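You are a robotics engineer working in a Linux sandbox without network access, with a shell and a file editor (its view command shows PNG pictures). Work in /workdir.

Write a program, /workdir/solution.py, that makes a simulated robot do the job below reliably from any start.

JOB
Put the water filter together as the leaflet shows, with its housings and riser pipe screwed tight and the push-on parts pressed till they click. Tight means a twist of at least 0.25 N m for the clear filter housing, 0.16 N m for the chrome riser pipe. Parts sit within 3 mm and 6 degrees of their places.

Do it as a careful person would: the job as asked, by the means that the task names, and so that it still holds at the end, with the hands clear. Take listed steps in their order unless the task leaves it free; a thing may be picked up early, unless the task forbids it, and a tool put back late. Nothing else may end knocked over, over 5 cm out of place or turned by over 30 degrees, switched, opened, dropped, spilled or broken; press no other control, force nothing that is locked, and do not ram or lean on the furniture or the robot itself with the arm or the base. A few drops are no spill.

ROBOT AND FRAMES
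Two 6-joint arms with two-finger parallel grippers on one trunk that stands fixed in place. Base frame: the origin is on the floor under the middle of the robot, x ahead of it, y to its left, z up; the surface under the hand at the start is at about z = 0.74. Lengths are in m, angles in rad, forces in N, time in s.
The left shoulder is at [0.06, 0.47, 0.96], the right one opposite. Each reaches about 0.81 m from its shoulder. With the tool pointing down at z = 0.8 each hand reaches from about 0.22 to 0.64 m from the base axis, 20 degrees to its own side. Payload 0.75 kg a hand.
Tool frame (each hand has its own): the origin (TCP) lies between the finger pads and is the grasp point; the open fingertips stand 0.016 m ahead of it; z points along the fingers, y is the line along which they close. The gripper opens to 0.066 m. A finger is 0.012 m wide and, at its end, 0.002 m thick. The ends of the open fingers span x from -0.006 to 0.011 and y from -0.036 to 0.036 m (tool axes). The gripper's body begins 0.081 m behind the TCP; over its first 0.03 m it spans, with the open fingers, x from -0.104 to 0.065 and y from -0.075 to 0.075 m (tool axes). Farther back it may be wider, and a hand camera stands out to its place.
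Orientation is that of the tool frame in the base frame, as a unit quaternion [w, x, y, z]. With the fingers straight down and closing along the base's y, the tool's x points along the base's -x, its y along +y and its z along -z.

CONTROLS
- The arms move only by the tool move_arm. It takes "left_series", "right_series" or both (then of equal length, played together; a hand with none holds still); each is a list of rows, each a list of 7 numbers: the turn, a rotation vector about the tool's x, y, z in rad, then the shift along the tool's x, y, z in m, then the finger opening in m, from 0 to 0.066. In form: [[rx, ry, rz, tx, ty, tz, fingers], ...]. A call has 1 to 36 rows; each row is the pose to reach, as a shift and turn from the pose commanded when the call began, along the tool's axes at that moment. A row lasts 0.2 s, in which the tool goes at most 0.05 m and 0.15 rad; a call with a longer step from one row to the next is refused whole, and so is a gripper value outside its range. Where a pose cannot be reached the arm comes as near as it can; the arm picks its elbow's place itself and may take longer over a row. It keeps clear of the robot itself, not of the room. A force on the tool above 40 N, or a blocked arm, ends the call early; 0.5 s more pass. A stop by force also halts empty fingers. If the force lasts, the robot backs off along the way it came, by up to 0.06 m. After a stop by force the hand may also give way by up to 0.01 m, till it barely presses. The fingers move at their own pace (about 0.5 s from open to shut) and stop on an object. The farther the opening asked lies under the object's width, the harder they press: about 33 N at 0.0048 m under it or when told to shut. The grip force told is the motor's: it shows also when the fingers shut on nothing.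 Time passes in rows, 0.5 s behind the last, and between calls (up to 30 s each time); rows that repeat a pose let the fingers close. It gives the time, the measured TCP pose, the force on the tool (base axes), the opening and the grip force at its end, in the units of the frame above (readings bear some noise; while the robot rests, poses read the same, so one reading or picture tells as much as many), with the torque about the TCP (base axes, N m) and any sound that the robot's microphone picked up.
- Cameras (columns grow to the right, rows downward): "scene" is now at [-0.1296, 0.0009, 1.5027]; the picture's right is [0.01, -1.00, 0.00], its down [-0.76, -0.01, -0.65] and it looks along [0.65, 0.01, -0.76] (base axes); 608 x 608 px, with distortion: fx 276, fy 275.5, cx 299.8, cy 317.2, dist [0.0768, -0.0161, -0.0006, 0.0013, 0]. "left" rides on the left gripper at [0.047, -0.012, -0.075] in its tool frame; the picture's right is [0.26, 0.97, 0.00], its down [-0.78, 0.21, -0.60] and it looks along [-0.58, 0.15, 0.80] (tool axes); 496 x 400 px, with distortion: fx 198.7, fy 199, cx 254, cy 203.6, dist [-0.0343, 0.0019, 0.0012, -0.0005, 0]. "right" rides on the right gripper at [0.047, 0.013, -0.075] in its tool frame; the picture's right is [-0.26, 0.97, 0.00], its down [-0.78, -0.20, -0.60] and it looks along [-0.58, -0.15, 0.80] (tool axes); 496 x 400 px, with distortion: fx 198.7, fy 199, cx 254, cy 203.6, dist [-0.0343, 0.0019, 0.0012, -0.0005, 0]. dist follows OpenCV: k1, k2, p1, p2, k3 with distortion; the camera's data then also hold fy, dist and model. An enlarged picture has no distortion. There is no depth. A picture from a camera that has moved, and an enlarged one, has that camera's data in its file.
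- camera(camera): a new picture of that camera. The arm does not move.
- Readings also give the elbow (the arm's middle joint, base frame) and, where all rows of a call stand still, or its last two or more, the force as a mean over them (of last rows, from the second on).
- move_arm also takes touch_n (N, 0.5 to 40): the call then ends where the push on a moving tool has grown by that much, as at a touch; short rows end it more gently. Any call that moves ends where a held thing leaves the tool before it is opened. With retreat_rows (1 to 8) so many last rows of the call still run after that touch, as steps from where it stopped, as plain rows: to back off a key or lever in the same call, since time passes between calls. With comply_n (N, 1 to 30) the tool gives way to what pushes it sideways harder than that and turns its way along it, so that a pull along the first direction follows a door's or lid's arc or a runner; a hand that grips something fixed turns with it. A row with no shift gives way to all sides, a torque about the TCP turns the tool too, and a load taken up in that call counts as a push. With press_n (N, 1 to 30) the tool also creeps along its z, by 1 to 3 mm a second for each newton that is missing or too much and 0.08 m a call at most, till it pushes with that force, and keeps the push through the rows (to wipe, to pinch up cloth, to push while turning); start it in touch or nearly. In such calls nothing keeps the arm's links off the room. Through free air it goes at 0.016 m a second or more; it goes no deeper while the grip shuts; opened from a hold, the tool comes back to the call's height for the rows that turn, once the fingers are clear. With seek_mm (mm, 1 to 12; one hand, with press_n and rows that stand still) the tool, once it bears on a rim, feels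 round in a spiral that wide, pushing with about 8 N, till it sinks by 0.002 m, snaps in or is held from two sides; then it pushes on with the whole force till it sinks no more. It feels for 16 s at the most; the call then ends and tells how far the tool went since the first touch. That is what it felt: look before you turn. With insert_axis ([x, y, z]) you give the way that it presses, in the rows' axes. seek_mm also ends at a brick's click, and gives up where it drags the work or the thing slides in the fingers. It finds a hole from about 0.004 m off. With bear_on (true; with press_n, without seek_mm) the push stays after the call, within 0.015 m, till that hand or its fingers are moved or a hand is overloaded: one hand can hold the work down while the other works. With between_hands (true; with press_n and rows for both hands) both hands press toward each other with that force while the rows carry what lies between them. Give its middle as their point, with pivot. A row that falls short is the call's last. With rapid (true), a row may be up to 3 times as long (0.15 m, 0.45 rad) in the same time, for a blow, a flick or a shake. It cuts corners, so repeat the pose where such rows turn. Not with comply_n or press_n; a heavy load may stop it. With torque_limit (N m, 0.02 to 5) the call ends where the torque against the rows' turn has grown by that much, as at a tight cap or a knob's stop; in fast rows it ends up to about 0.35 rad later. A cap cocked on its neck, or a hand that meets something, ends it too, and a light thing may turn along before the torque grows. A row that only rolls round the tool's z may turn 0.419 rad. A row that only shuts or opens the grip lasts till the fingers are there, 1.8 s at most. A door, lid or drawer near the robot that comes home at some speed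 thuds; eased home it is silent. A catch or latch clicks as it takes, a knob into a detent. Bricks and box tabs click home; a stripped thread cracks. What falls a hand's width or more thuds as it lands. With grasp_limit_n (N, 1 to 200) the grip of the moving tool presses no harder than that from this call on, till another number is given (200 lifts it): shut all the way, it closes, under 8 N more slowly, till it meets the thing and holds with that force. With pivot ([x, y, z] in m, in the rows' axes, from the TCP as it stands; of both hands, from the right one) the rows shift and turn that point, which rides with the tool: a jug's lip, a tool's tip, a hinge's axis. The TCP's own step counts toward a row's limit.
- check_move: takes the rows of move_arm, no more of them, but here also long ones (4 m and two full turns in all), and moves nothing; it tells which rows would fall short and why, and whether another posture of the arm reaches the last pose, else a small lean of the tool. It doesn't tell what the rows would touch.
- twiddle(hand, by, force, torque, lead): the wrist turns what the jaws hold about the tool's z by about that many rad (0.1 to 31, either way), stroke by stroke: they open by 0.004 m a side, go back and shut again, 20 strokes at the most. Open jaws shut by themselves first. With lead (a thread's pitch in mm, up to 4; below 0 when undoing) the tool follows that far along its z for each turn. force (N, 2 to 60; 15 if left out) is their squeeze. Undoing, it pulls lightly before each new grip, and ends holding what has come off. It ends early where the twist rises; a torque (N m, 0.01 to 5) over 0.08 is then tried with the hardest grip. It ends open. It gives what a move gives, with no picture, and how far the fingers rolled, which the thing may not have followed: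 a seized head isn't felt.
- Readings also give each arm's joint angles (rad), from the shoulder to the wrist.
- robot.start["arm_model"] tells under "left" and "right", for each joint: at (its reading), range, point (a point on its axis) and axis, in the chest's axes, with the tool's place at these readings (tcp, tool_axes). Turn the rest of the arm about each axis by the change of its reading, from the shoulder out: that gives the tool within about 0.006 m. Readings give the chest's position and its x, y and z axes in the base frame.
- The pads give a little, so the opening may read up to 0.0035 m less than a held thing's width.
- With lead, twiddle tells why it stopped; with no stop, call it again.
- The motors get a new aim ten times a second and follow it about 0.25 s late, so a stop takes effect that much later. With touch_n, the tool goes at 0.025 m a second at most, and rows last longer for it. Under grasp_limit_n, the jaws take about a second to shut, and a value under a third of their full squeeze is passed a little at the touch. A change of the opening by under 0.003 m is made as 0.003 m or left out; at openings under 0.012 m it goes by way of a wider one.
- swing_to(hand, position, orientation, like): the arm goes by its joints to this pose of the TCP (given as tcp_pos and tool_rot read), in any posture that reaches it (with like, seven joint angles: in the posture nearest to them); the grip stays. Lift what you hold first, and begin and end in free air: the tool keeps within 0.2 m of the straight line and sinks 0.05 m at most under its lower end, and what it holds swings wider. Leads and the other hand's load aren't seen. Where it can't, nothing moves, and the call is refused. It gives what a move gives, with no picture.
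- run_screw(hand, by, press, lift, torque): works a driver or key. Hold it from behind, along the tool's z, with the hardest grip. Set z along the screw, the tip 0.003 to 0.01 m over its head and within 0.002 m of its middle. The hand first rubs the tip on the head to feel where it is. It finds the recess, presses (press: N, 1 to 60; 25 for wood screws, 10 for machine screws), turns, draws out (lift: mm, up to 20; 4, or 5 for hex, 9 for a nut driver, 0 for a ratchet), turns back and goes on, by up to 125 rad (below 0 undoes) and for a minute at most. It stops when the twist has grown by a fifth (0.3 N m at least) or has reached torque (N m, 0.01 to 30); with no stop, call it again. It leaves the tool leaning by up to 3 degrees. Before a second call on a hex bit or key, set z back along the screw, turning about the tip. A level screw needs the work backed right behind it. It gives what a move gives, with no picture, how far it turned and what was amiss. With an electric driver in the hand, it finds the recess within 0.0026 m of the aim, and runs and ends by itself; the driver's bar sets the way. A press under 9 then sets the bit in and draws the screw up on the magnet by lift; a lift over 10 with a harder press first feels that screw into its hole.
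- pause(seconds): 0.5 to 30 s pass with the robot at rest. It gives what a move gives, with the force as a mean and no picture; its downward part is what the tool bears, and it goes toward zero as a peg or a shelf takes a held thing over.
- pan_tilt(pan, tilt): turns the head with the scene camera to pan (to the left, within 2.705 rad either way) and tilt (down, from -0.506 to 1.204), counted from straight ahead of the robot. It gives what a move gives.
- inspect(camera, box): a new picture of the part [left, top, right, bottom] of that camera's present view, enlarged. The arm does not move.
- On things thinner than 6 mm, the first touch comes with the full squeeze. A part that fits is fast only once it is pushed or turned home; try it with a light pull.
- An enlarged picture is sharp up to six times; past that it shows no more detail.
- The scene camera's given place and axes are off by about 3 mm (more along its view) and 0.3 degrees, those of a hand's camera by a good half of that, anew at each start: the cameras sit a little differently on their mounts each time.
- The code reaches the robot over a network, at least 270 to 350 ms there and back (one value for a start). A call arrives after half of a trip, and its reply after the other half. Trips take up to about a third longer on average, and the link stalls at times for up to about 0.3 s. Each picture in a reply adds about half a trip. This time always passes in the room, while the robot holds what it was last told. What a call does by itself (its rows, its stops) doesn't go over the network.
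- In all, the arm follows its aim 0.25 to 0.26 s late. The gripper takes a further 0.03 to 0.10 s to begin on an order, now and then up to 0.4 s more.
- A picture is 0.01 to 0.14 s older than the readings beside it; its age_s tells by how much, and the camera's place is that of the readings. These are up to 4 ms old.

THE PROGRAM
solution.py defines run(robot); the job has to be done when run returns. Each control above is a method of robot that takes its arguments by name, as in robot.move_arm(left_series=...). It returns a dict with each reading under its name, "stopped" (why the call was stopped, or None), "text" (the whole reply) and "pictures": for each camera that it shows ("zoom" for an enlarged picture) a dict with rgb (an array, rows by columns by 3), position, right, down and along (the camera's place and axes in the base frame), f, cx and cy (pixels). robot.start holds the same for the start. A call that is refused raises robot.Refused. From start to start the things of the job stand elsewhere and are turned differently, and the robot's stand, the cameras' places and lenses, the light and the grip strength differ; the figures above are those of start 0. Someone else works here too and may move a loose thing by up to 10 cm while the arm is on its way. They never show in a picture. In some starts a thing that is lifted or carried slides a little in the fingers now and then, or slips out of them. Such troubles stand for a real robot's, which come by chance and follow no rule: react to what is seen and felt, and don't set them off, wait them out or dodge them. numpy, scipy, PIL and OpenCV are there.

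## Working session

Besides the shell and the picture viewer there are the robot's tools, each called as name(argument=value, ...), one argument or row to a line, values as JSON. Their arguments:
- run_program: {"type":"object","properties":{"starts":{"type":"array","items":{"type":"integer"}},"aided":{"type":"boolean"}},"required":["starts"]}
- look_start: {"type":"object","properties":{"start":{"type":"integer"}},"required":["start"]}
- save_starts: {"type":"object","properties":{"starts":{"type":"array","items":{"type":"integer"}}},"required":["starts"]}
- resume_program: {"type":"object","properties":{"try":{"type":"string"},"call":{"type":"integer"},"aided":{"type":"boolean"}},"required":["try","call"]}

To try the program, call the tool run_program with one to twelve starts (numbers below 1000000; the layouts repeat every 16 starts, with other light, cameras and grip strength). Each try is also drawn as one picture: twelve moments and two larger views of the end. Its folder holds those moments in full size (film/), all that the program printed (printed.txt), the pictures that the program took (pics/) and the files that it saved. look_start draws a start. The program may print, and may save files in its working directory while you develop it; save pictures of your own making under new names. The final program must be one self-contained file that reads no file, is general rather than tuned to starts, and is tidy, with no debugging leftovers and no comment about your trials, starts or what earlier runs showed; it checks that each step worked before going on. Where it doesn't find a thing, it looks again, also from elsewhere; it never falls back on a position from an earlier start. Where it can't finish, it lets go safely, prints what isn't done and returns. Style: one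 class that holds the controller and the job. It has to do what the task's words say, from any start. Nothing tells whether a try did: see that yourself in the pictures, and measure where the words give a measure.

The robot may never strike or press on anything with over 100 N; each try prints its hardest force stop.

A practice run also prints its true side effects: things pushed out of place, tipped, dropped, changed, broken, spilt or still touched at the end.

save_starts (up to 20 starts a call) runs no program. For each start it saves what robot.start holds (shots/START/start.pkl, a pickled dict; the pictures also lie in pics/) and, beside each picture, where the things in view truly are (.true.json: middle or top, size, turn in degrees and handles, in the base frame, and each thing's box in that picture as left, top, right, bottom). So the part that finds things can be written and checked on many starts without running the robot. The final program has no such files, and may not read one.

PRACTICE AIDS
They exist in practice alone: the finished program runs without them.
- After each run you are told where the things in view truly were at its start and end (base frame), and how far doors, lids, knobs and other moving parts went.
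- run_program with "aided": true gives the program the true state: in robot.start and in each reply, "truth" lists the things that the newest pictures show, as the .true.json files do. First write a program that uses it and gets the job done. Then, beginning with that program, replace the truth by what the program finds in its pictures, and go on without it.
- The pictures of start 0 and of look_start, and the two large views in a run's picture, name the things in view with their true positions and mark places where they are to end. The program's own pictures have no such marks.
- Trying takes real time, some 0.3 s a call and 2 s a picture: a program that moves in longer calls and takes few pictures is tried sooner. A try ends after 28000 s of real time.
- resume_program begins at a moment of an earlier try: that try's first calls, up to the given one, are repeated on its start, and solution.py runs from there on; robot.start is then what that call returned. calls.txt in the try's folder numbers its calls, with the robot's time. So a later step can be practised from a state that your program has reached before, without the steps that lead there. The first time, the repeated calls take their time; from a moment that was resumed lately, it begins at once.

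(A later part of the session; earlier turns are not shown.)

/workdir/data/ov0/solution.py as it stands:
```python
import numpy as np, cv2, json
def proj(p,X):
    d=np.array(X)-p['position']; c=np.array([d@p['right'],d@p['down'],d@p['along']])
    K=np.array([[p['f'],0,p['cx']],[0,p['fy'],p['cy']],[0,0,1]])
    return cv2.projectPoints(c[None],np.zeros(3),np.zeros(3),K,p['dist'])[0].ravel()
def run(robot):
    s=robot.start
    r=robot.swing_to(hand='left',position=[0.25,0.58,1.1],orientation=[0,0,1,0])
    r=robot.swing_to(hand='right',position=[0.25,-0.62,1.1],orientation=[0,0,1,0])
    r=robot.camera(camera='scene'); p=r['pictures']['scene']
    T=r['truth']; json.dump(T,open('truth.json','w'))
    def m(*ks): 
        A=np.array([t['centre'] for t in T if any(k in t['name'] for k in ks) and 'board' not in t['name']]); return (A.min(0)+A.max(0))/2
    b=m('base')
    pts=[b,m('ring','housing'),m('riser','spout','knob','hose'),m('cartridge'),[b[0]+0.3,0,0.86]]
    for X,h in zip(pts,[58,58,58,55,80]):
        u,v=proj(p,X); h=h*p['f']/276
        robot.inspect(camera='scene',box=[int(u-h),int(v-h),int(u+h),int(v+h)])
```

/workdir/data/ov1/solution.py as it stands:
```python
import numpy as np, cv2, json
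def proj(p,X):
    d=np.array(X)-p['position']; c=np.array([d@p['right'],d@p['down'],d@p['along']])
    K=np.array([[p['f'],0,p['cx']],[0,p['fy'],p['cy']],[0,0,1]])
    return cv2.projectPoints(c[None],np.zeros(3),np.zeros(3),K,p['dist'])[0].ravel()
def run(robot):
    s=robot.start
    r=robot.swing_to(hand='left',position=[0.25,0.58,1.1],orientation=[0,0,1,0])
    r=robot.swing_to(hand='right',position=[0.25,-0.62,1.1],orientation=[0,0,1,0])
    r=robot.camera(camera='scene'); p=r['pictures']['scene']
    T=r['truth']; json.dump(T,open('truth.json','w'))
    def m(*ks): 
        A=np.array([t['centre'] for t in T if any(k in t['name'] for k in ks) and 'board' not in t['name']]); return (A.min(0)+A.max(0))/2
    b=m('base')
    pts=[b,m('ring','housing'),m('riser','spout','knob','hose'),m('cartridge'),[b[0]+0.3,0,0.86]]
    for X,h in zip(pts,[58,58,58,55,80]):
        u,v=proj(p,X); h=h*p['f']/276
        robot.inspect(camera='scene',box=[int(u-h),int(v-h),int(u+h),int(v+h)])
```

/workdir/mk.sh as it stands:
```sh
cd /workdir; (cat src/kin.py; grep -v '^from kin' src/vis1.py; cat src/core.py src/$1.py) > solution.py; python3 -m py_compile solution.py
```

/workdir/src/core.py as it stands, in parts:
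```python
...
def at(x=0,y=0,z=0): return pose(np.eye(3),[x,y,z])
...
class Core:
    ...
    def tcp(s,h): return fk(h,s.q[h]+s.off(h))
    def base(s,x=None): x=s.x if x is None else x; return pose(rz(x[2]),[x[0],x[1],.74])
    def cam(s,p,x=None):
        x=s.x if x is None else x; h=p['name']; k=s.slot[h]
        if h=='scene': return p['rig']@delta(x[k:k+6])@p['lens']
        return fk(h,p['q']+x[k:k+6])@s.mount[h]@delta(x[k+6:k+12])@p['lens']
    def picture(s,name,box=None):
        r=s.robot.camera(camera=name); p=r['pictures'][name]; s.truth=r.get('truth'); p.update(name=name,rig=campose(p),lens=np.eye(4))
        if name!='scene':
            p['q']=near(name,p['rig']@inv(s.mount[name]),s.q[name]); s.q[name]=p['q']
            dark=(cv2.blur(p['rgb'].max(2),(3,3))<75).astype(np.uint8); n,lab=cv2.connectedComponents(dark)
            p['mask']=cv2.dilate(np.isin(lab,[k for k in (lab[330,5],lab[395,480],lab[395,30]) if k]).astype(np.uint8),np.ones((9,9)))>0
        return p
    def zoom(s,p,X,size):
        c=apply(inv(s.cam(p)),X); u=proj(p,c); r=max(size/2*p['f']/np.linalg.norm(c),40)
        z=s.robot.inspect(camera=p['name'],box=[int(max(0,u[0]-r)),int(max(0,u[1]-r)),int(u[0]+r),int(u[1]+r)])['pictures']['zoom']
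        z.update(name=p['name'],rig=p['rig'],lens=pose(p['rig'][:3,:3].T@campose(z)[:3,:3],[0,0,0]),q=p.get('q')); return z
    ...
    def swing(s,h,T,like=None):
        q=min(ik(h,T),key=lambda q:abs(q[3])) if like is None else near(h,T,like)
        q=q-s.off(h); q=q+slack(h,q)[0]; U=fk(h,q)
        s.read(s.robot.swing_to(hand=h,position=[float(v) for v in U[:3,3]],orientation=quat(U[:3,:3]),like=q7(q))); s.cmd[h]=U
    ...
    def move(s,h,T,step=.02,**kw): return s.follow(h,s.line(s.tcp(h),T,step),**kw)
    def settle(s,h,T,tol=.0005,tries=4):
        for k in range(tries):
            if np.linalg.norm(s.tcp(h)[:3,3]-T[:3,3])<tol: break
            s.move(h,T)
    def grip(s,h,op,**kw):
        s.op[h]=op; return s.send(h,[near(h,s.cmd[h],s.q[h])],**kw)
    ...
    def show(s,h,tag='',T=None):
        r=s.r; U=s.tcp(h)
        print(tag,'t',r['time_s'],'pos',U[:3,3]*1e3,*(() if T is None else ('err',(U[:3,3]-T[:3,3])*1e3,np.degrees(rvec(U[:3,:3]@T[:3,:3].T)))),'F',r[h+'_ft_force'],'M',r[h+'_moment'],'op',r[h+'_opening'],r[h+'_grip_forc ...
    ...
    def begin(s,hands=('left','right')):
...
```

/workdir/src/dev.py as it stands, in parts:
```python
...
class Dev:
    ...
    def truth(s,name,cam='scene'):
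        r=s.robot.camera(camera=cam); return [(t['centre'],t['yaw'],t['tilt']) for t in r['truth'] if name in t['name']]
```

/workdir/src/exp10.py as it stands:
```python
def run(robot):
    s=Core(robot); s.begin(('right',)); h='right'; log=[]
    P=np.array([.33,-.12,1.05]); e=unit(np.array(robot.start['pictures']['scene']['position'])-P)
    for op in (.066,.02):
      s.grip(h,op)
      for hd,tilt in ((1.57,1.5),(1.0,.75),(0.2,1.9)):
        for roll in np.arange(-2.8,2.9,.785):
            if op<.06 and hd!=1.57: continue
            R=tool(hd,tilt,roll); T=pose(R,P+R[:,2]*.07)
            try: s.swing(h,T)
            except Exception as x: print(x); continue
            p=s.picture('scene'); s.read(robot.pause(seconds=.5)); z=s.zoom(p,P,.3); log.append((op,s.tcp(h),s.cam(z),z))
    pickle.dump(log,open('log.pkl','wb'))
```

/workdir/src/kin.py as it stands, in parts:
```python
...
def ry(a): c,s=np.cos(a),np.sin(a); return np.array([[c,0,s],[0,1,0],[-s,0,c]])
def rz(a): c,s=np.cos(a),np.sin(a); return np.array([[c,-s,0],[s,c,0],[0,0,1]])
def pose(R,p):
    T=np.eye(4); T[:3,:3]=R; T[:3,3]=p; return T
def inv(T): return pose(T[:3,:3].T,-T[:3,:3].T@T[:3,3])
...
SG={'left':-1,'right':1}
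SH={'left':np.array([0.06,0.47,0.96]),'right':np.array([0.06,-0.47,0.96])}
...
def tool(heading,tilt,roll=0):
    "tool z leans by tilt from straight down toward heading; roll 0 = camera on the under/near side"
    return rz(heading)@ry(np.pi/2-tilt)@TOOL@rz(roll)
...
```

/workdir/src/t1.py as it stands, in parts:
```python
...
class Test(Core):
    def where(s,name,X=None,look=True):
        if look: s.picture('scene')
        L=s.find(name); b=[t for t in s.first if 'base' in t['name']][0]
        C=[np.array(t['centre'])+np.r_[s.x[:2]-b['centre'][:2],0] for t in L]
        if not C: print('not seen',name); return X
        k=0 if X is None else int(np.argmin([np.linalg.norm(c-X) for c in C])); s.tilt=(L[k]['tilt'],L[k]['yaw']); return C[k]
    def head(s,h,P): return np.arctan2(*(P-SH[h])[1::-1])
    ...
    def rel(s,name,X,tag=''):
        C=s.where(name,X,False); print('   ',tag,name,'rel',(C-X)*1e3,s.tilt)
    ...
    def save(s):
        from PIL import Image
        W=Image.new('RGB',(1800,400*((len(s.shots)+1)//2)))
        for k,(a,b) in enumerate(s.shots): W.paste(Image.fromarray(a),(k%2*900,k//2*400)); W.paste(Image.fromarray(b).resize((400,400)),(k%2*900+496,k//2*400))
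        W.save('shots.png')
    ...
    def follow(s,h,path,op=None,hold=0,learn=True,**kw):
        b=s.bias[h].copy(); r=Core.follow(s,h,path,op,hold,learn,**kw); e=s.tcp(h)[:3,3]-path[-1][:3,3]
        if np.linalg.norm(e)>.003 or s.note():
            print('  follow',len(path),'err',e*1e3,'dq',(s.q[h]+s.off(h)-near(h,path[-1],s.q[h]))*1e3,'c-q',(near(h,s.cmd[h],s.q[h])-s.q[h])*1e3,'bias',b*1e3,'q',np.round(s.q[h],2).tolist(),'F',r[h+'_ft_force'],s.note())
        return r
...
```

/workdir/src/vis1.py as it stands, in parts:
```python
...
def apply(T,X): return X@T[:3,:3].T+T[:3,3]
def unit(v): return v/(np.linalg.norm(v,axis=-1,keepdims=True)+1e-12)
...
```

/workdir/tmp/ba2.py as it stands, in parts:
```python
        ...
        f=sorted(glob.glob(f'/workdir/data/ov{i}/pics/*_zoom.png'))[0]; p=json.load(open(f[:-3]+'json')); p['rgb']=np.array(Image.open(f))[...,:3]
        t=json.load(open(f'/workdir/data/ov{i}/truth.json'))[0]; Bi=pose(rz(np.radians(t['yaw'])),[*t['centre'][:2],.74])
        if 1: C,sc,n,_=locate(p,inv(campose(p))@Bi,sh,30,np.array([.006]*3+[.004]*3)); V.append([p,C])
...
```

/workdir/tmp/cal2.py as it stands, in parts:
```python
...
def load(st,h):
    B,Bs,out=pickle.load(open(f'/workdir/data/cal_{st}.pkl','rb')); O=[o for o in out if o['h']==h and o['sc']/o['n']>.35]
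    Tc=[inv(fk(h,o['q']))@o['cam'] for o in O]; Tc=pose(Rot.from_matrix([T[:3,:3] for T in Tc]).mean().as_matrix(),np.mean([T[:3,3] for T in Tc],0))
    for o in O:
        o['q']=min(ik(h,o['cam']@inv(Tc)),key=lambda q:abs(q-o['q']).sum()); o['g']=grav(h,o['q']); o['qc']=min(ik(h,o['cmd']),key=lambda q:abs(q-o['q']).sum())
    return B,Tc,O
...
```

```bash
cd /workdir
cat > tmp/lay.py <<'EOF'
import sys; sys.path.insert(0,'src')
from kin import *
import json,glob
from PIL import Image
W=Image.new('RGB',(4*480,4*420))
for i in range(16):
    t=json.load(open(f'data/ov{i}/truth.json')); b=[a for a in t if 'base' in a['name']][0]; c=np.array(b['centre'][:2]); a=np.radians(b['yaw']); u=np.array([np.cos(a),np.sin(a)])
    S=[c+u*k for k in (-.136,-.078,0,.078,.138)]
    print(i,c,b['yaw'],'L',[int(1000*np.linalg.norm(s-SH['left'][:2])) for s in S],'R',[int(1000*np.linalg.norm(s-SH['right'][:2])) for s in S])
    f=sorted(glob.glob(f'data/ov{i}/pics/*_scene.png'))[-1]; p=json.load(open(f[:-3]+'json')); im=cv2.imread(f)[...,::-1]
    X,Y=np.meshgrid(np.linspace(.95,.11,420),np.linspace(.55,-.55,480),indexing='ij'); P=np.stack([X,Y,0*X+.75],-1)
    R=np.column_stack([p['right'],p['down'],p['along']]); cc=(P-p['position'])@R
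    x,y=cc[...,0]/cc[...,2],cc[...,1]/cc[...,2]; k1,k2=p['dist'][:2]; r=x*x+y*y; k=1+r*(k1+r*k2)
    o=cv2.remap(np.ascontiguousarray(im),(p['f']*x*k+p['cx']).astype(np.float32),(p['f']*y*k+p['cy']).astype(np.float32),cv2.INTER_CUBIC)
    cv2.putText(o,str(i),(5,30),0,1,(255,0,0),2); W.paste(Image.fromarray(o),(i%4*480,i//4*420))
W.save('tmp/v.png')
EOF
python3 tmp/lay.py
```

```text
0 [0.436 0.074] -168.0 L [627, 590, 546, 509, 488] R [765, 720, 661, 606, 568]
1 [ 0.467 -0.016] -135.0 L [636, 631, 633, 645, 660] R [745, 687, 609, 531, 471]
2 [ 0.521 -0.017] -5.0 L [575, 614, 670, 730, 779] R [567, 598, 646, 699, 743]
3 [ 0.57  -0.076] 25.0 L [716, 726, 747, 774, 800] R [512, 568, 644, 720, 779]
4 [ 0.535 -0.057] -168.0 L [786, 751, 709, 673, 651] R [751, 698, 629, 562, 513]
5 [0.533 0.02 ] 172.0 L [767, 717, 652, 591, 546] R [768, 729, 681, 638, 610]
6 [0.372 0.029] -112.0 L [480, 502, 540, 586, 625] R [722, 665, 588, 511, 453]
7 [0.488 0.139] -174.0 L [646, 599, 541, 487, 451] R [840, 797, 744, 695, 661]
8 [ 0.48  -0.066] 160.0 L [799, 748, 680, 616, 568] R [654, 621, 582, 552, 536]
9 [ 0.447 -0.036] -23.0 L [523, 570, 637, 705, 760] R [553, 561, 581, 611, 639]
10 [0.462 0.039] 23.0 L [557, 567, 589, 620, 649] R [533, 581, 648, 717, 772]
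11 [0.475 0.081] -134.0 L [586, 575, 568, 572, 583] R [824, 767, 689, 612, 553]
12 [ 0.476 -0.03 ] 163.0 L [767, 716, 650, 586, 540] R [677, 643, 605, 575, 558]
13 [0.437 0.008] 147.0 L [726, 670, 596, 522, 466] R [635, 620, 608, 606, 611]
14 [ 0.441 -0.03 ] 170.0 L [734, 687, 628, 573, 535] R [662, 625, 582, 546, 524]
15 [0.454 0.082] 76.0 L [633, 596, 552, 517, 497] R [553, 606, 678, 751, 808]
```

View /workdir/tmp/v.png

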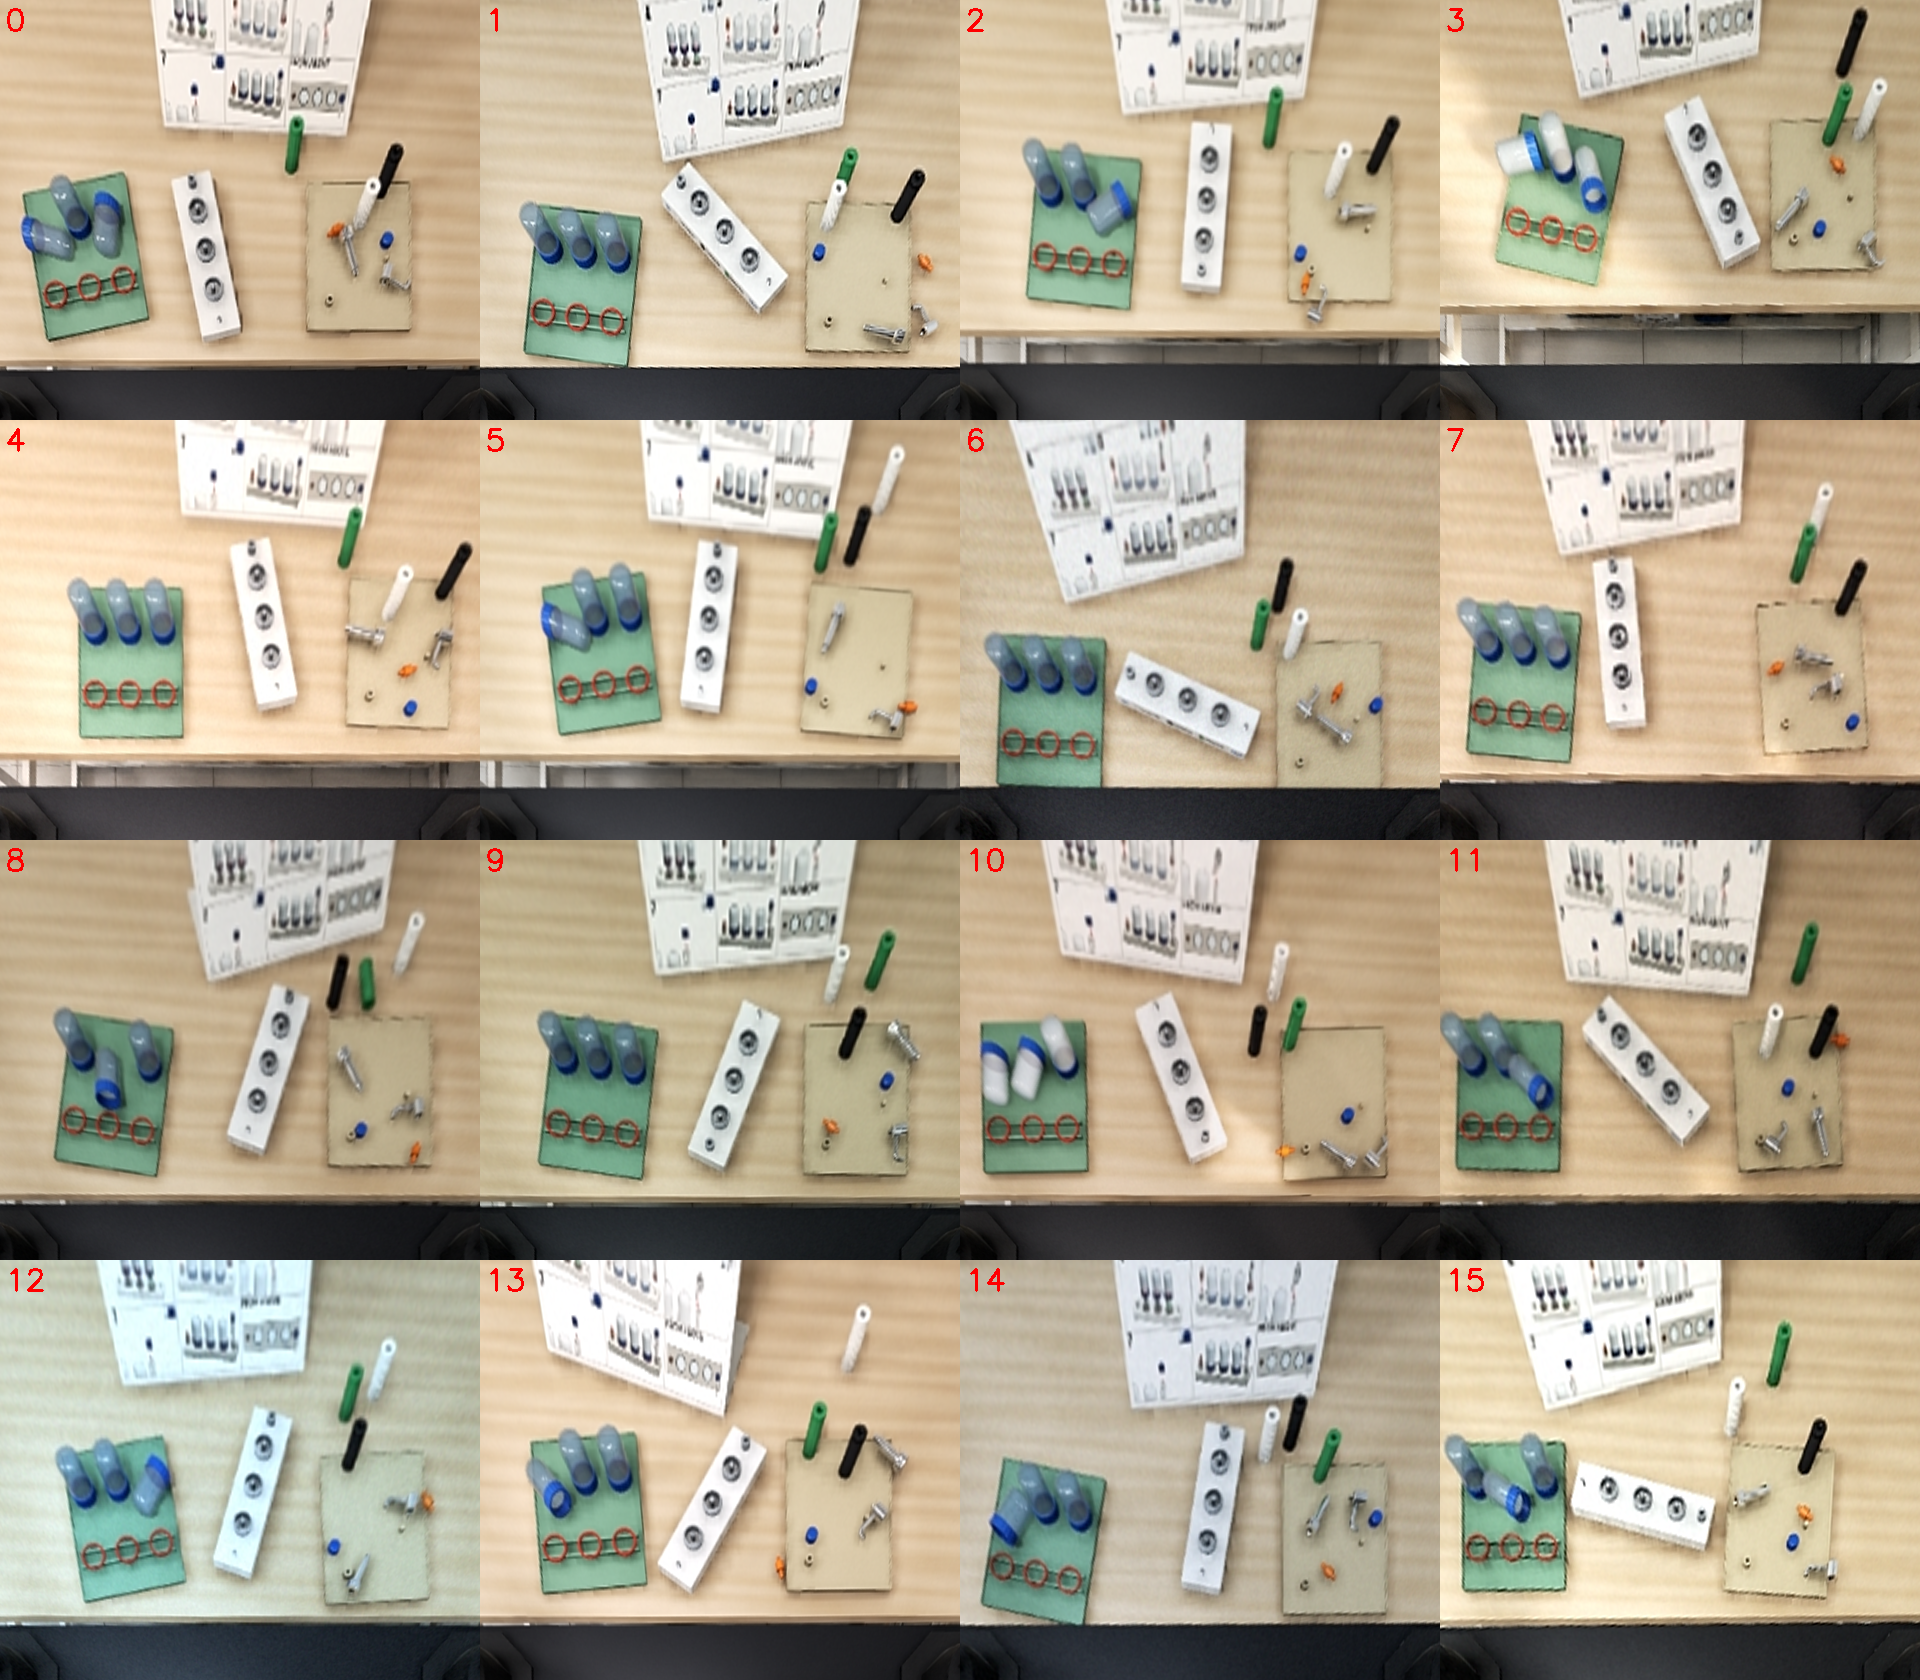

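```bash
cd /workdir; python3 -c "
import pickle
from PIL import Image
log,truth=pickle.load(open('data/exp5.pkl','rb'))
print([(l[0],l[1],l[4]['rgb'].shape,round(l[4]['f'])) for l in log])
W=Image.new('RGB',(496*4,400*((len(log)+3)//4)))
for k,l in enumerate(log): W.paste(Image.fromarray(l[4]['rgb']),(k%4*496,k//4*400))
W.save('tmp/v.png'); print(W.size)
"; cat tmp/ba2.py
```

```text
[('white filter base', 'left', (394, 496, 3), 773), ('white filter base', 'left', (394, 496, 3), 773), ('white filter base', 'left', (394, 496, 3), 968), ('white sediment cartridge', 'right', (394, 496, 3), 617), ('white sediment cartridge', 'right', (394, 496, 3), 611), ('clear filter housing', 'left', (394, 496, 3), 509), ('clear filter housing', 'left', (394, 496, 3), 511), ('clear filter housing', 'left', (394, 496, 3), 509), ('clear filter housing', 'left', (394, 496, 3), 512), ('chrome riser pipe', 'right', (394, 496, 3), 617), ('chrome riser pipe', 'right', (394, 496, 3), 612), ('chrome swivel spout', 'right', (394, 496, 3), 617), ('chrome swivel spout', 'right', (394, 496, 3), 612), ('blue tap knob', 'right', (394, 496, 3), 617), ('blue tap knob', 'right', (394, 496, 3), 612), ('orange hose connector', 'right', (394, 496, 3), 617), ('orange hose connector', 'right', (394, 496, 3), 608)]
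(1984, 2000)
import sys; sys.path.insert(0,'/workdir/src')
from vis1 import *
import pickle,json,glob
from PIL import Image
from scipy.optimize import least_squares
np.set_printoptions(precision=2,suppress=True,linewidth=170)
G=dict(pitch=78,h=30,rin=17.5,zb=44,rout=21.3,zout=41,rsp=5,zsp=46,sx=-136,rso=10,rsh=4.5,zsh=41,zso=43,tx=138,rst=5,zst=40,rho=4,b=45)
CN={}
def base(g):
    g=type('G',(),g); at=lambda x:pose(np.eye(3),[x/1000,0,0]); Ls=[]
    def add(n,pr,cr,x): L=lathe(pr,cr,at(x),CN.get(n)); CN[n]=L['counts']; Ls.append(L)
    for k in (-1,0,1): add('b',[(0,g.h-1),(g.rout,g.h-1),(g.rout,g.h),(g.rout,g.zout),(19,g.zb),(g.rin,g.zb),(g.rin,g.h),(g.rsp,g.h),(g.rsp,g.zsp),(3,g.zsp+2),(0,g.zsp+2)],(5,8),k*g.pitch)
    add('s',[(0,g.h),(g.rso,g.h),(g.rso,g.zso),(6.5,g.zso),(g.rsh,g.zsh),(g.rsh,g.h+1),(0,g.h+1)],(4,),g.sx)
    add('t',[(0,g.h),(g.rst,g.h),(g.rst,g.zst),(g.rst-2,g.zst+2),(0,g.zst+2)],(),g.tx)
    return dict(lathes=Ls,slab=np.array([158,g.b,g.h,g.rho])/1000)
def fmask(ps): return cv2.dilate((np.percentile([p['rgb'].max(2) for p in ps],90,axis=0)<90).astype(np.uint8),np.ones((9,9)))>0
if __name__=='__main__':
    sh=base(G); V=[]; sig=np.array([.05]*3+[.007]*3)
    Lg=pickle.load(open('/workdir/data/exp1.pkl','rb')); B=pose(rz(np.radians(-168)),[.436,.074,.74])
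    cams=[r['pictures']['left'] for t,r,T in Lg if t=='cam']; mask=fmask(cams)
    import time;t0=time.time()
    for p in cams:
        p['mask']=mask; C,sc,n,_=locate(p,inv(campose(p))@B,sh,30,sig); V.append([p,C])
    print(time.time()-t0)
    for l in pickle.load(open('/workdir/data/exp5.pkl','rb'))[0][:3]:
        p=l[3]; p['mask']=mask; C=locate(p,inv(campose(p))@B,sh,30,sig)[0]; z=l[4]; z['mask']=cv2.dilate((cv2.blur(z['rgb'].max(2),(25,25))<22).astype(np.uint8),np.ones((41,41)))>0
        C,sc,n,_=refine(z,inv(campose(z))@campose(p)@C,sh,sig/10); V.append([z,C]); print('z',sc,n)
    for i in range(16):
        f=sorted(glob.glob(f'/workdir/data/ov{i}/pics/*_zoom.png'))[0]; p=json.load(open(f[:-3]+'json')); p['rgb']=np.array(Image.open(f))[...,:3]
        t=json.load(open(f'/workdir/data/ov{i}/truth.json'))[0]; Bi=pose(rz(np.radians(t['yaw'])),[*t['centre'][:2],.74])
        if 1: C,sc,n,_=locate(p,inv(campose(p))@Bi,sh,30,np.array([.006]*3+[.004]*3)); V.append([p,C])
    names=list(G); g0=np.array(list(G.values()),float); g=g0.copy()
    for it in range(4):
        O=[]; sh=base(dict(zip(names,g)))
        for p,C in V:
            P,uv,n,ok,_=image_edges(p,C,sh); off,m=peaks(*profile(p,uv,n,5),2.5 if it<2 else 1.2); ok&=m>4
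            O.append((ok,uv+off[:,None,None]*n,n))
        def pts(sh,eye): return np.concatenate([lathe_edges(L,eye)[0] for L in sh['lathes']]+[slab_edges(sh['slab'],eye)[0]])
        def rs(sh,j,D): p,C=V[j]; ok,q,n=O[j]; D=D@C; return ((proj(p,apply(D,pts(sh,inv(D)[:3,3])))-q)*n).sum(2).mean(1)[ok]
        r0=[rs(sh,j,np.eye(4)) for j in range(len(V))]; N=np.r_[0,np.cumsum([len(r) for r in r0])]; J=np.zeros((N[-1],len(g)+6*len(V)))
        for k in range(len(g)):
            s2=base(dict(zip(names,g+.01*np.eye(len(g))[k]))); J[:,k]=np.concatenate([(rs(s2,j,np.eye(4))-r0[j])/.01 for j in range(len(V))])
        for j in range(len(V)):
            for k in range(6): J[N[j]:N[j+1],len(g)+6*j+k]=(rs(sh,j,delta(np.eye(6)[k]*1e-5))-r0[j])/1e-2
        r0=np.concatenate(r0); x=np.zeros(J.shape[1]); pw=np.r_[np.full(len(g),.3),np.full(6*len(V),1e-3)]; pw[0]=1e4
        for _ in range(8):
            w=1/(1+((r0+J@x)/.35)**2)/.35**2; A=J.T@(J*w[:,None])+np.diag(pw); x=np.linalg.solve(A,-J.T@(w*r0)-pw*np.r_[g-g0,np.zeros(6*len(V))])
        g=g+x[:len(g)]
        for j,v in enumerate(V): v[1]=delta(x[len(g)+6*j:][:6]*1e-3)@v[1]
        print(dict(zip(names,g.round(2).tolist())),np.median(abs(r0+J@x)))
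    sh=base(dict(zip(names,g)))
    print('z of origin',[round((campose(p)@C)[2,3]*1e3-740,1) for p,C in V[15:]],np.mean([(campose(p)@C)[2,3]*1e3-740 for p,C in V[15:]]))
    W=Image.new('RGB',(1500,700))
    W.paste(Image.fromarray(draw(*V[12],sh,3)[270:950,280:1020]),(0,0)); W.paste(Image.fromarray(draw(*V[13],sh,3)[450:800,480:800]),(750,0)); W.paste(Image.fromarray(draw(*V[14],sh,3)[330:850,420:920]),(1050,0))
    W.save('/workdir/tmp/a.png')
```

View /workdir/tmp/v.png

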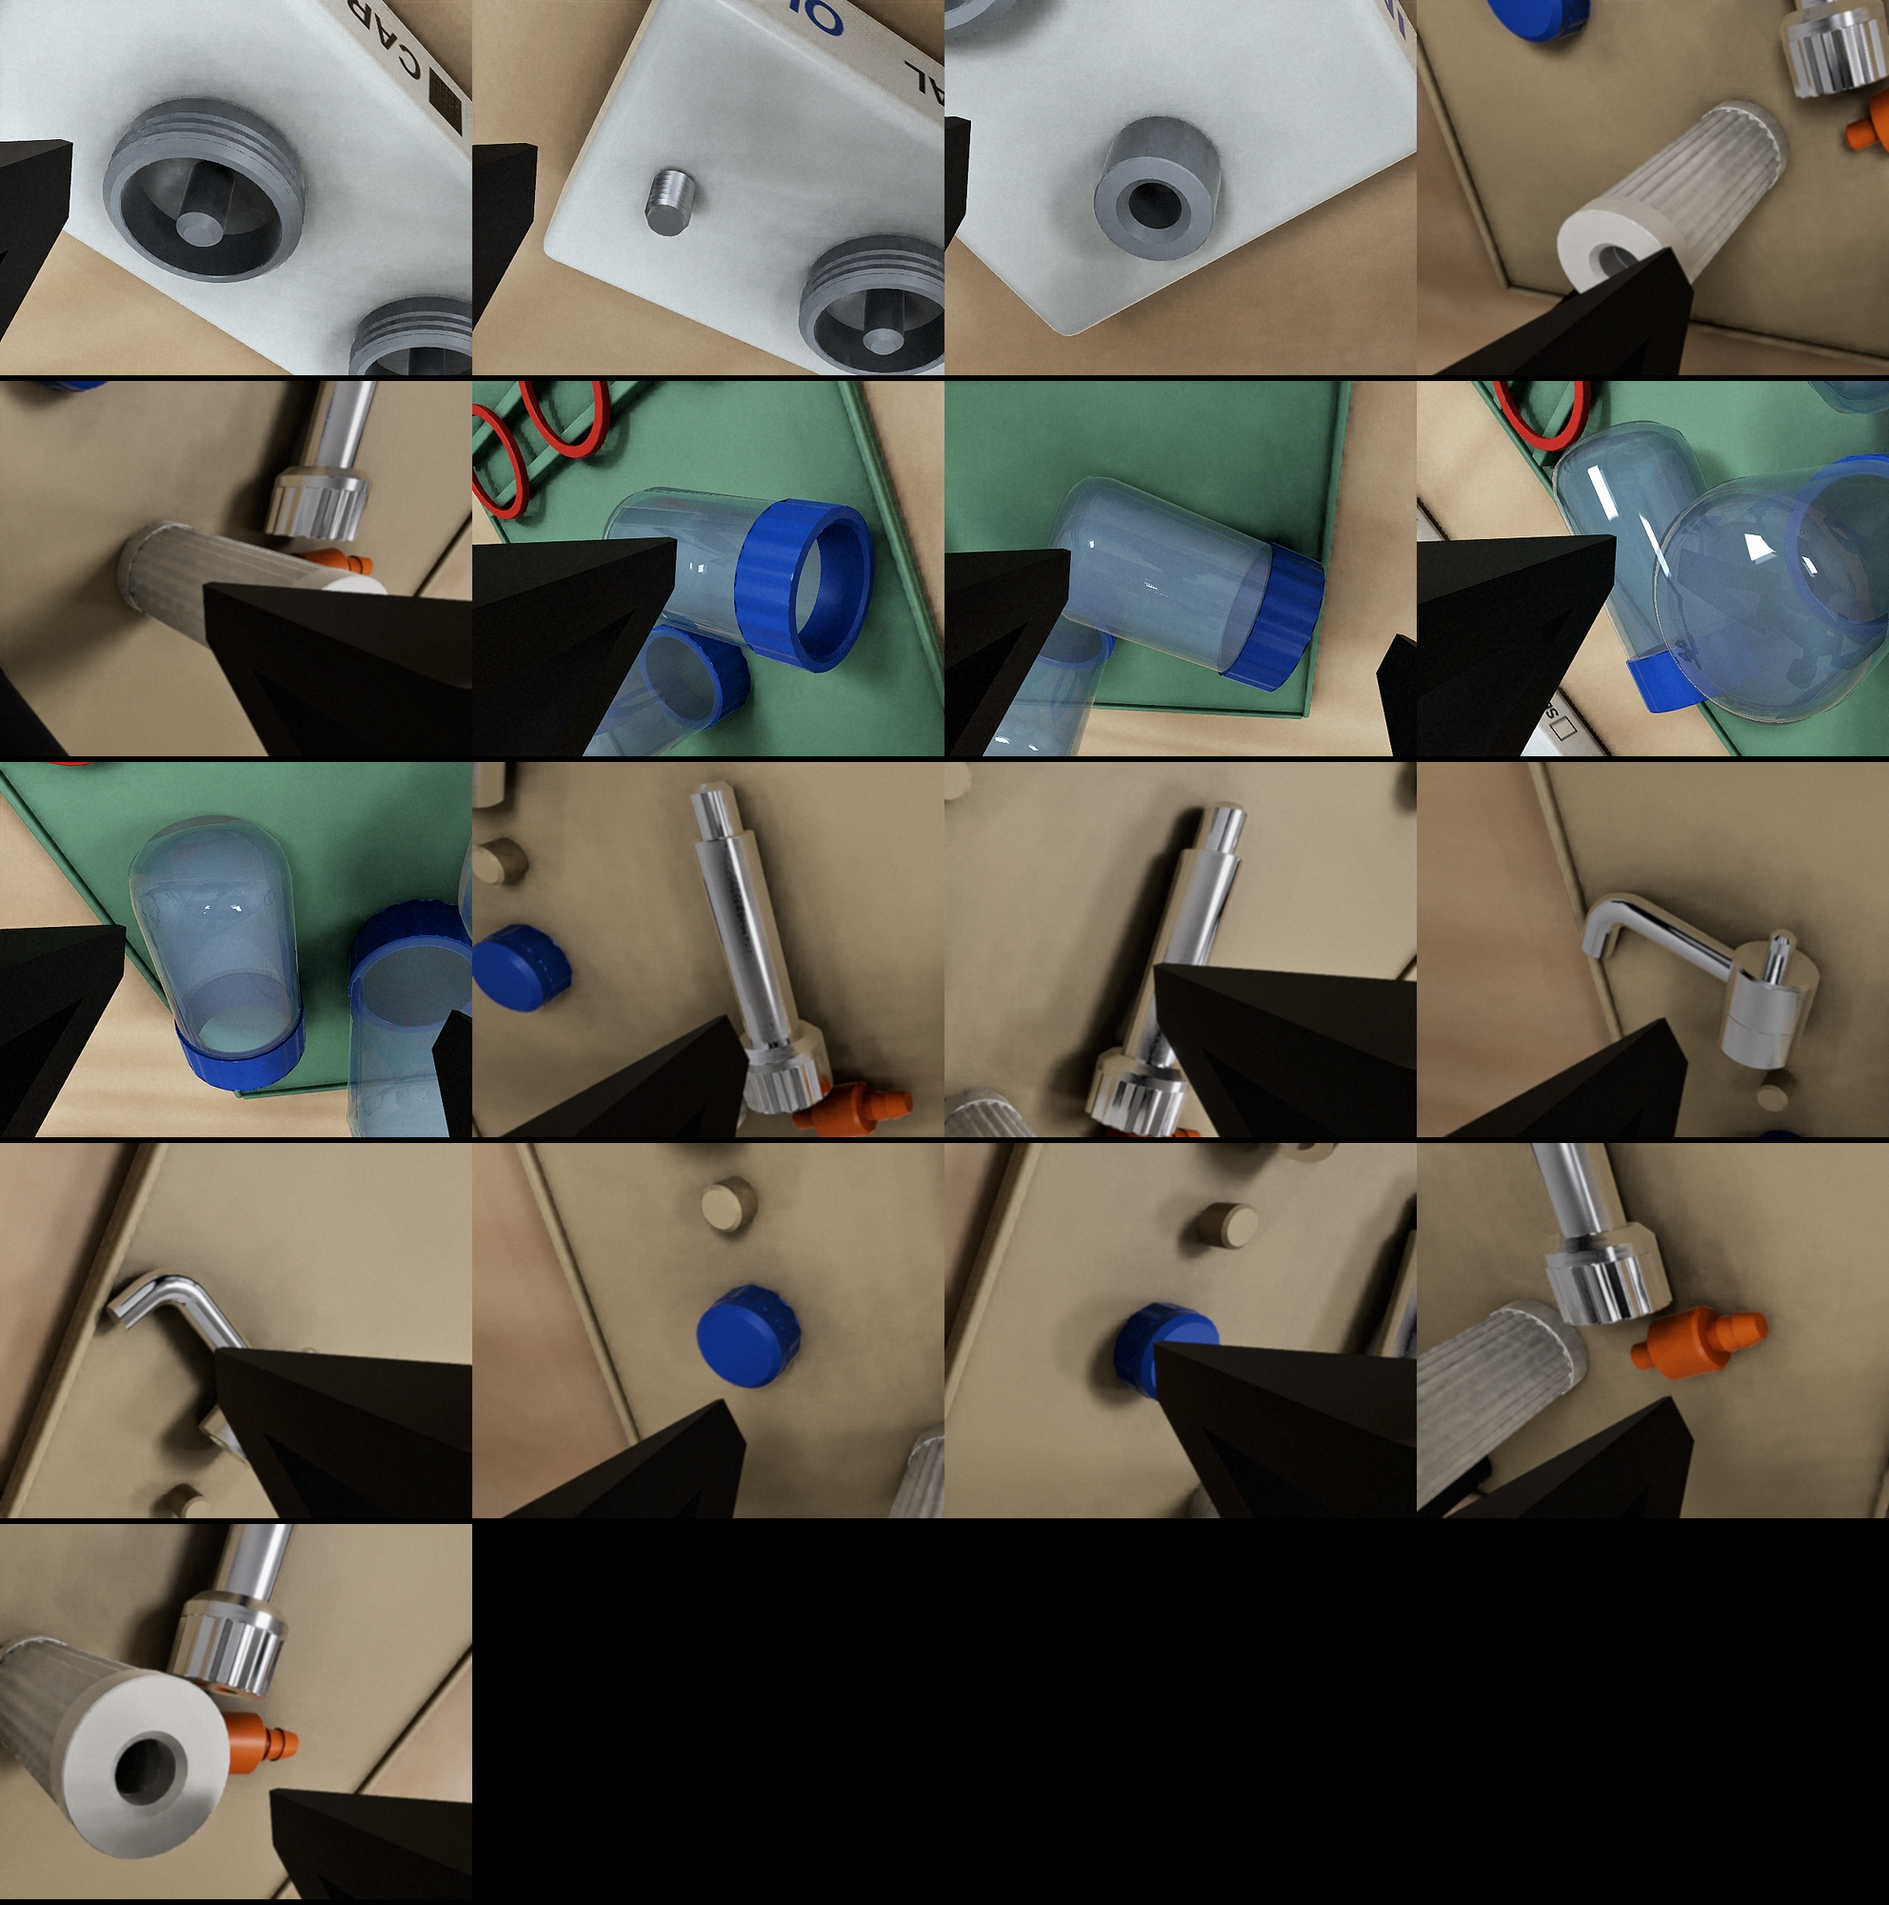

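```bash
cd /workdir; cat > tmp/bp.py <<'EOF'
import json,numpy as np
p=json.load(open('data/ov6/pics/007_zoom.json'))
def bp(u,v,z):
    d=np.array(p['right'])*(u-p['cx'])/p['f']+np.array(p['down'])*(v-p['cy'])/p['f']+p['along']; o=np.array(p['position']); return o+d*(z-o[2])/d[2]
for n,a,b in (('riser',(369,400,.762),(221,321,.754)),('conn',(295,234,.757),(275,288,.757)),('spout',(140,280,.76),(200,315,.76)),('arm',(178,292,.76),(218,253,.753))):
    A,B=bp(*a),bp(*b); print(n,A.round(4),B.round(4),np.linalg.norm(B-A).round(4),np.degrees(np.arctan2(*(B-A)[1::-1])).round(1))
EOF
python3 tmp/bp.py; python3 -c "
from PIL import Image
Image.open('data/ov6/pics/007_zoom.png').crop((110,200,410,440)).resize((1200,960),Image.BICUBIC).save('tmp/v.png')"
```

```text
riser [ 0.3016 -0.3388  0.762 ] [ 0.3527 -0.2675  0.754 ] 0.0881 54.4
conn [ 0.4166 -0.3223  0.757 ] [ 0.3761 -0.3024  0.757 ] 0.0451 153.9
spout [ 0.3742 -0.2217  0.76  ] [ 0.3521 -0.2537  0.76  ] 0.0388 -124.6
arm [ 0.3672 -0.2431  0.76  ] [ 0.4019 -0.2741  0.753 ] 0.047 -41.7
```

View /workdir/tmp/v.png

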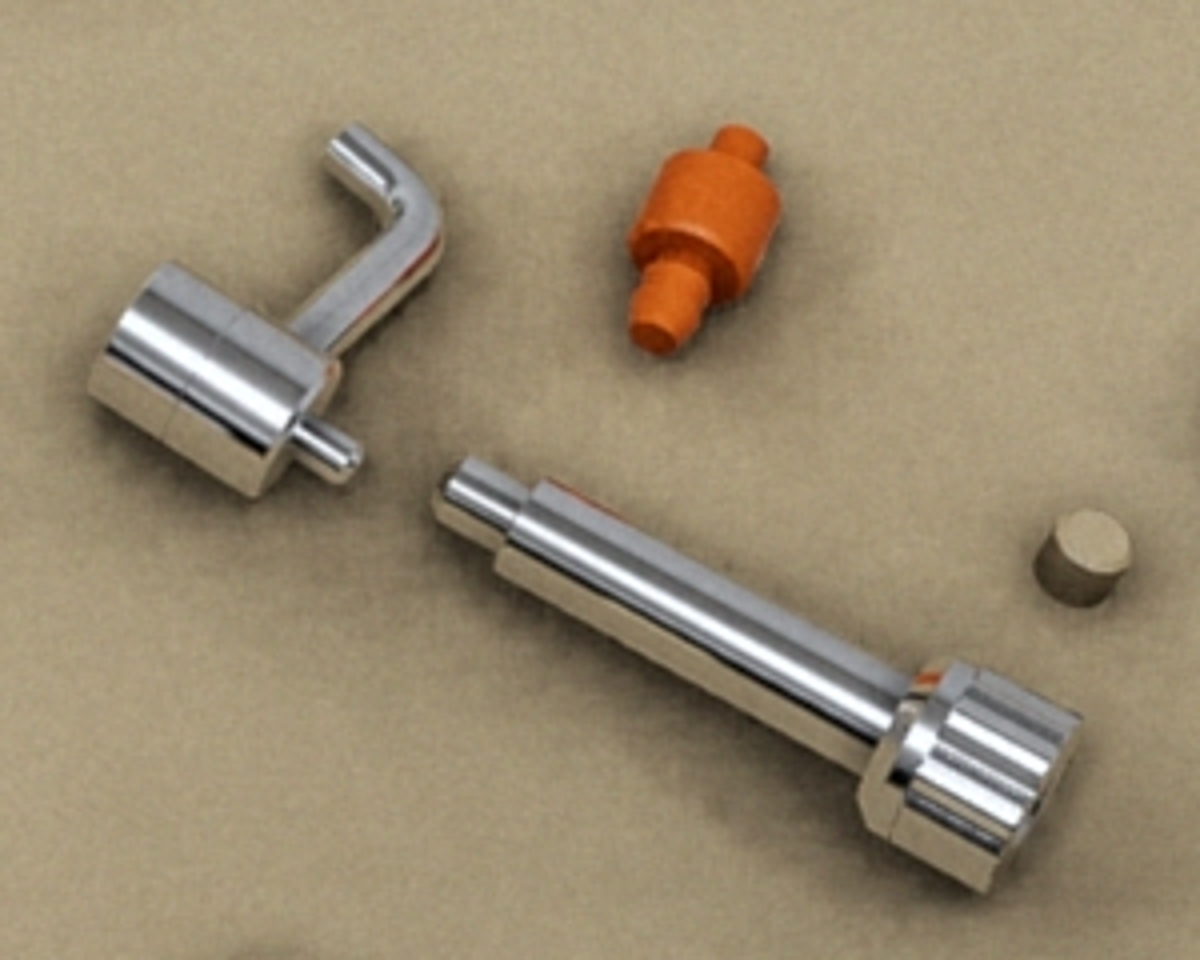

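```bash
cd /workdir; cat >> src/t1.py <<'EOF'
    def look(s,h,X,hd,tilt,dist=.2):
        R=tool(hd,tilt); M=s.mount[h]; s.swing(h,pose(R,X-R@(M[:3,3]+M[:3,:3]@unit(np.array([0,-.5,1]))*dist)))
    def both(s,tag,X,size=.13):
        ps=[]
        for c in ('scene','left','right'):
            p=s.picture(c); t=s.truth; z=s.zoom(p,X,size); ps.append((p,z,s.cam(p),s.cam(z)))
            if c=='scene': tr=t
            else: tr=tr+[a for a in t if a['name'] not in [b['name'] for b in tr]]
        s.truth=tr; s.data.append((tag,ps,tr,s.base(),{h:s.tcp(h) for h in SG},dict(s.op)))
        s.shots.append((ps[2][0]['rgb'],ps[0][1]['rgb'])); s.shots.append((ps[1][0]['rgb'],ps[1][1]['rgb']))
    def lying(s,C,yaw,tilt,half):
        R=rz(np.radians(yaw))@ry(np.radians(tilt)); return pose(R,C-R[:,2]*half)
    def grasp(s,z,beta,roll,tip=0):
        R=tool(0,beta,roll); return pose(R,z*Z-R@[.003,0,tip])
    def take(s,h,T,wide):
        s.swing(h,at(z=.12)@T); s.move(h,at(z=.025)@T,op=wide); s.settle(h,at(z=.025)@T,.001); s.move(h,T,step=.01); s.grip(h,0); s.show(h,'grip',T)
EOF
cat > src/exp15b.py <<'EOF'
def run(robot):
    s=Test(robot); s.shots=[]; s.data=[]; s.begin(); h='right'
    try:
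        S=apply(s.base(),np.array([.138,0,.03])); s.look('left',S+.05*Z,-1.1,.9,.25)
        P=s.lying(s.where('riser'),54,96,.044); G=s.grasp(.05,.8,np.pi,.008); T=P@G; s.take(h,T,.035); G=inv(P)@s.tcp(h)
        s.move(h,at(z=.18)@T); W=pose(rz(s.head(h,S)+.45),S); s.swing(h,at(z=.08)@W@G); s.move(h,at(z=.022)@W@G); s.settle(h,at(z=.022)@W@G); s.both('riser',S+.06*Z); s.rel('riser',S+.066*Z,'hover')
        e=s.where('riser',None,False)-(S+.066*Z); W=at(-e[0],-e[1],0)@W; s.settle(h,at(z=.022)@W@G)
        for z in (.012,.008,.004): s.move(h,at(z=z)@W@G,step=.004,learn=False); s.show(h,'down',W@G); s.picture('scene'); s.rel('riser',S+.044*Z)
        s.move(h,s.tcp(h),learn=False); s.grip(h,.035); s.move(h,s.tcp(h)@at(z=-.07)); s.both('riser2',S+.05*Z); s.rel('riser',S+.044*Z,'released')
        hd=s.head(h,S); V=lambda a,z: pose(tool(hd,0,a),S+z*Z-tool(hd,0,a)@[.003,0,0])
        s.move(h,at(z=.06)@s.tcp(h)); s.swing(h,V(-2.6,.15)); s.move(h,V(-2.6,.065),op=.03)
        for k in range(9):
            s.grip(h,.03); a0=2.6 if k else -2.6
            s.follow(h,[V(a,.065) for a in np.linspace(a0,-2.6,40)[4:]] if k else [V(-2.6,.065)]*2,rapid=True); s.settle(h,V(-2.6,.065),.001,2); s.grip(h,0)
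            for seg in range(2):
                s.follow(h,[V(-2.6+2.6*(seg+j/20),.065-.0005*(seg+j/20)) for j in range(1,21)],learn=False); s.show(h,'stroke%d'%k); s.picture('left'); s.rel('riser',S+.044*Z)
        s.grip(h,.03); s.move(h,at(z=.08)@s.tcp(h)); s.both('riser3',S+.05*Z); s.rel('riser',S+.044*Z,'end')
        pickle.dump((s.x,s.P,s.first,s.mount),open('state.pkl','wb'))
    finally: s.save(); pickle.dump(s.data,open('data.pkl','wb'))
EOF
cat src/t1.py src/exp15b.py > src/exp15.py; bash mk.sh exp15
```

```text
(no output)
```

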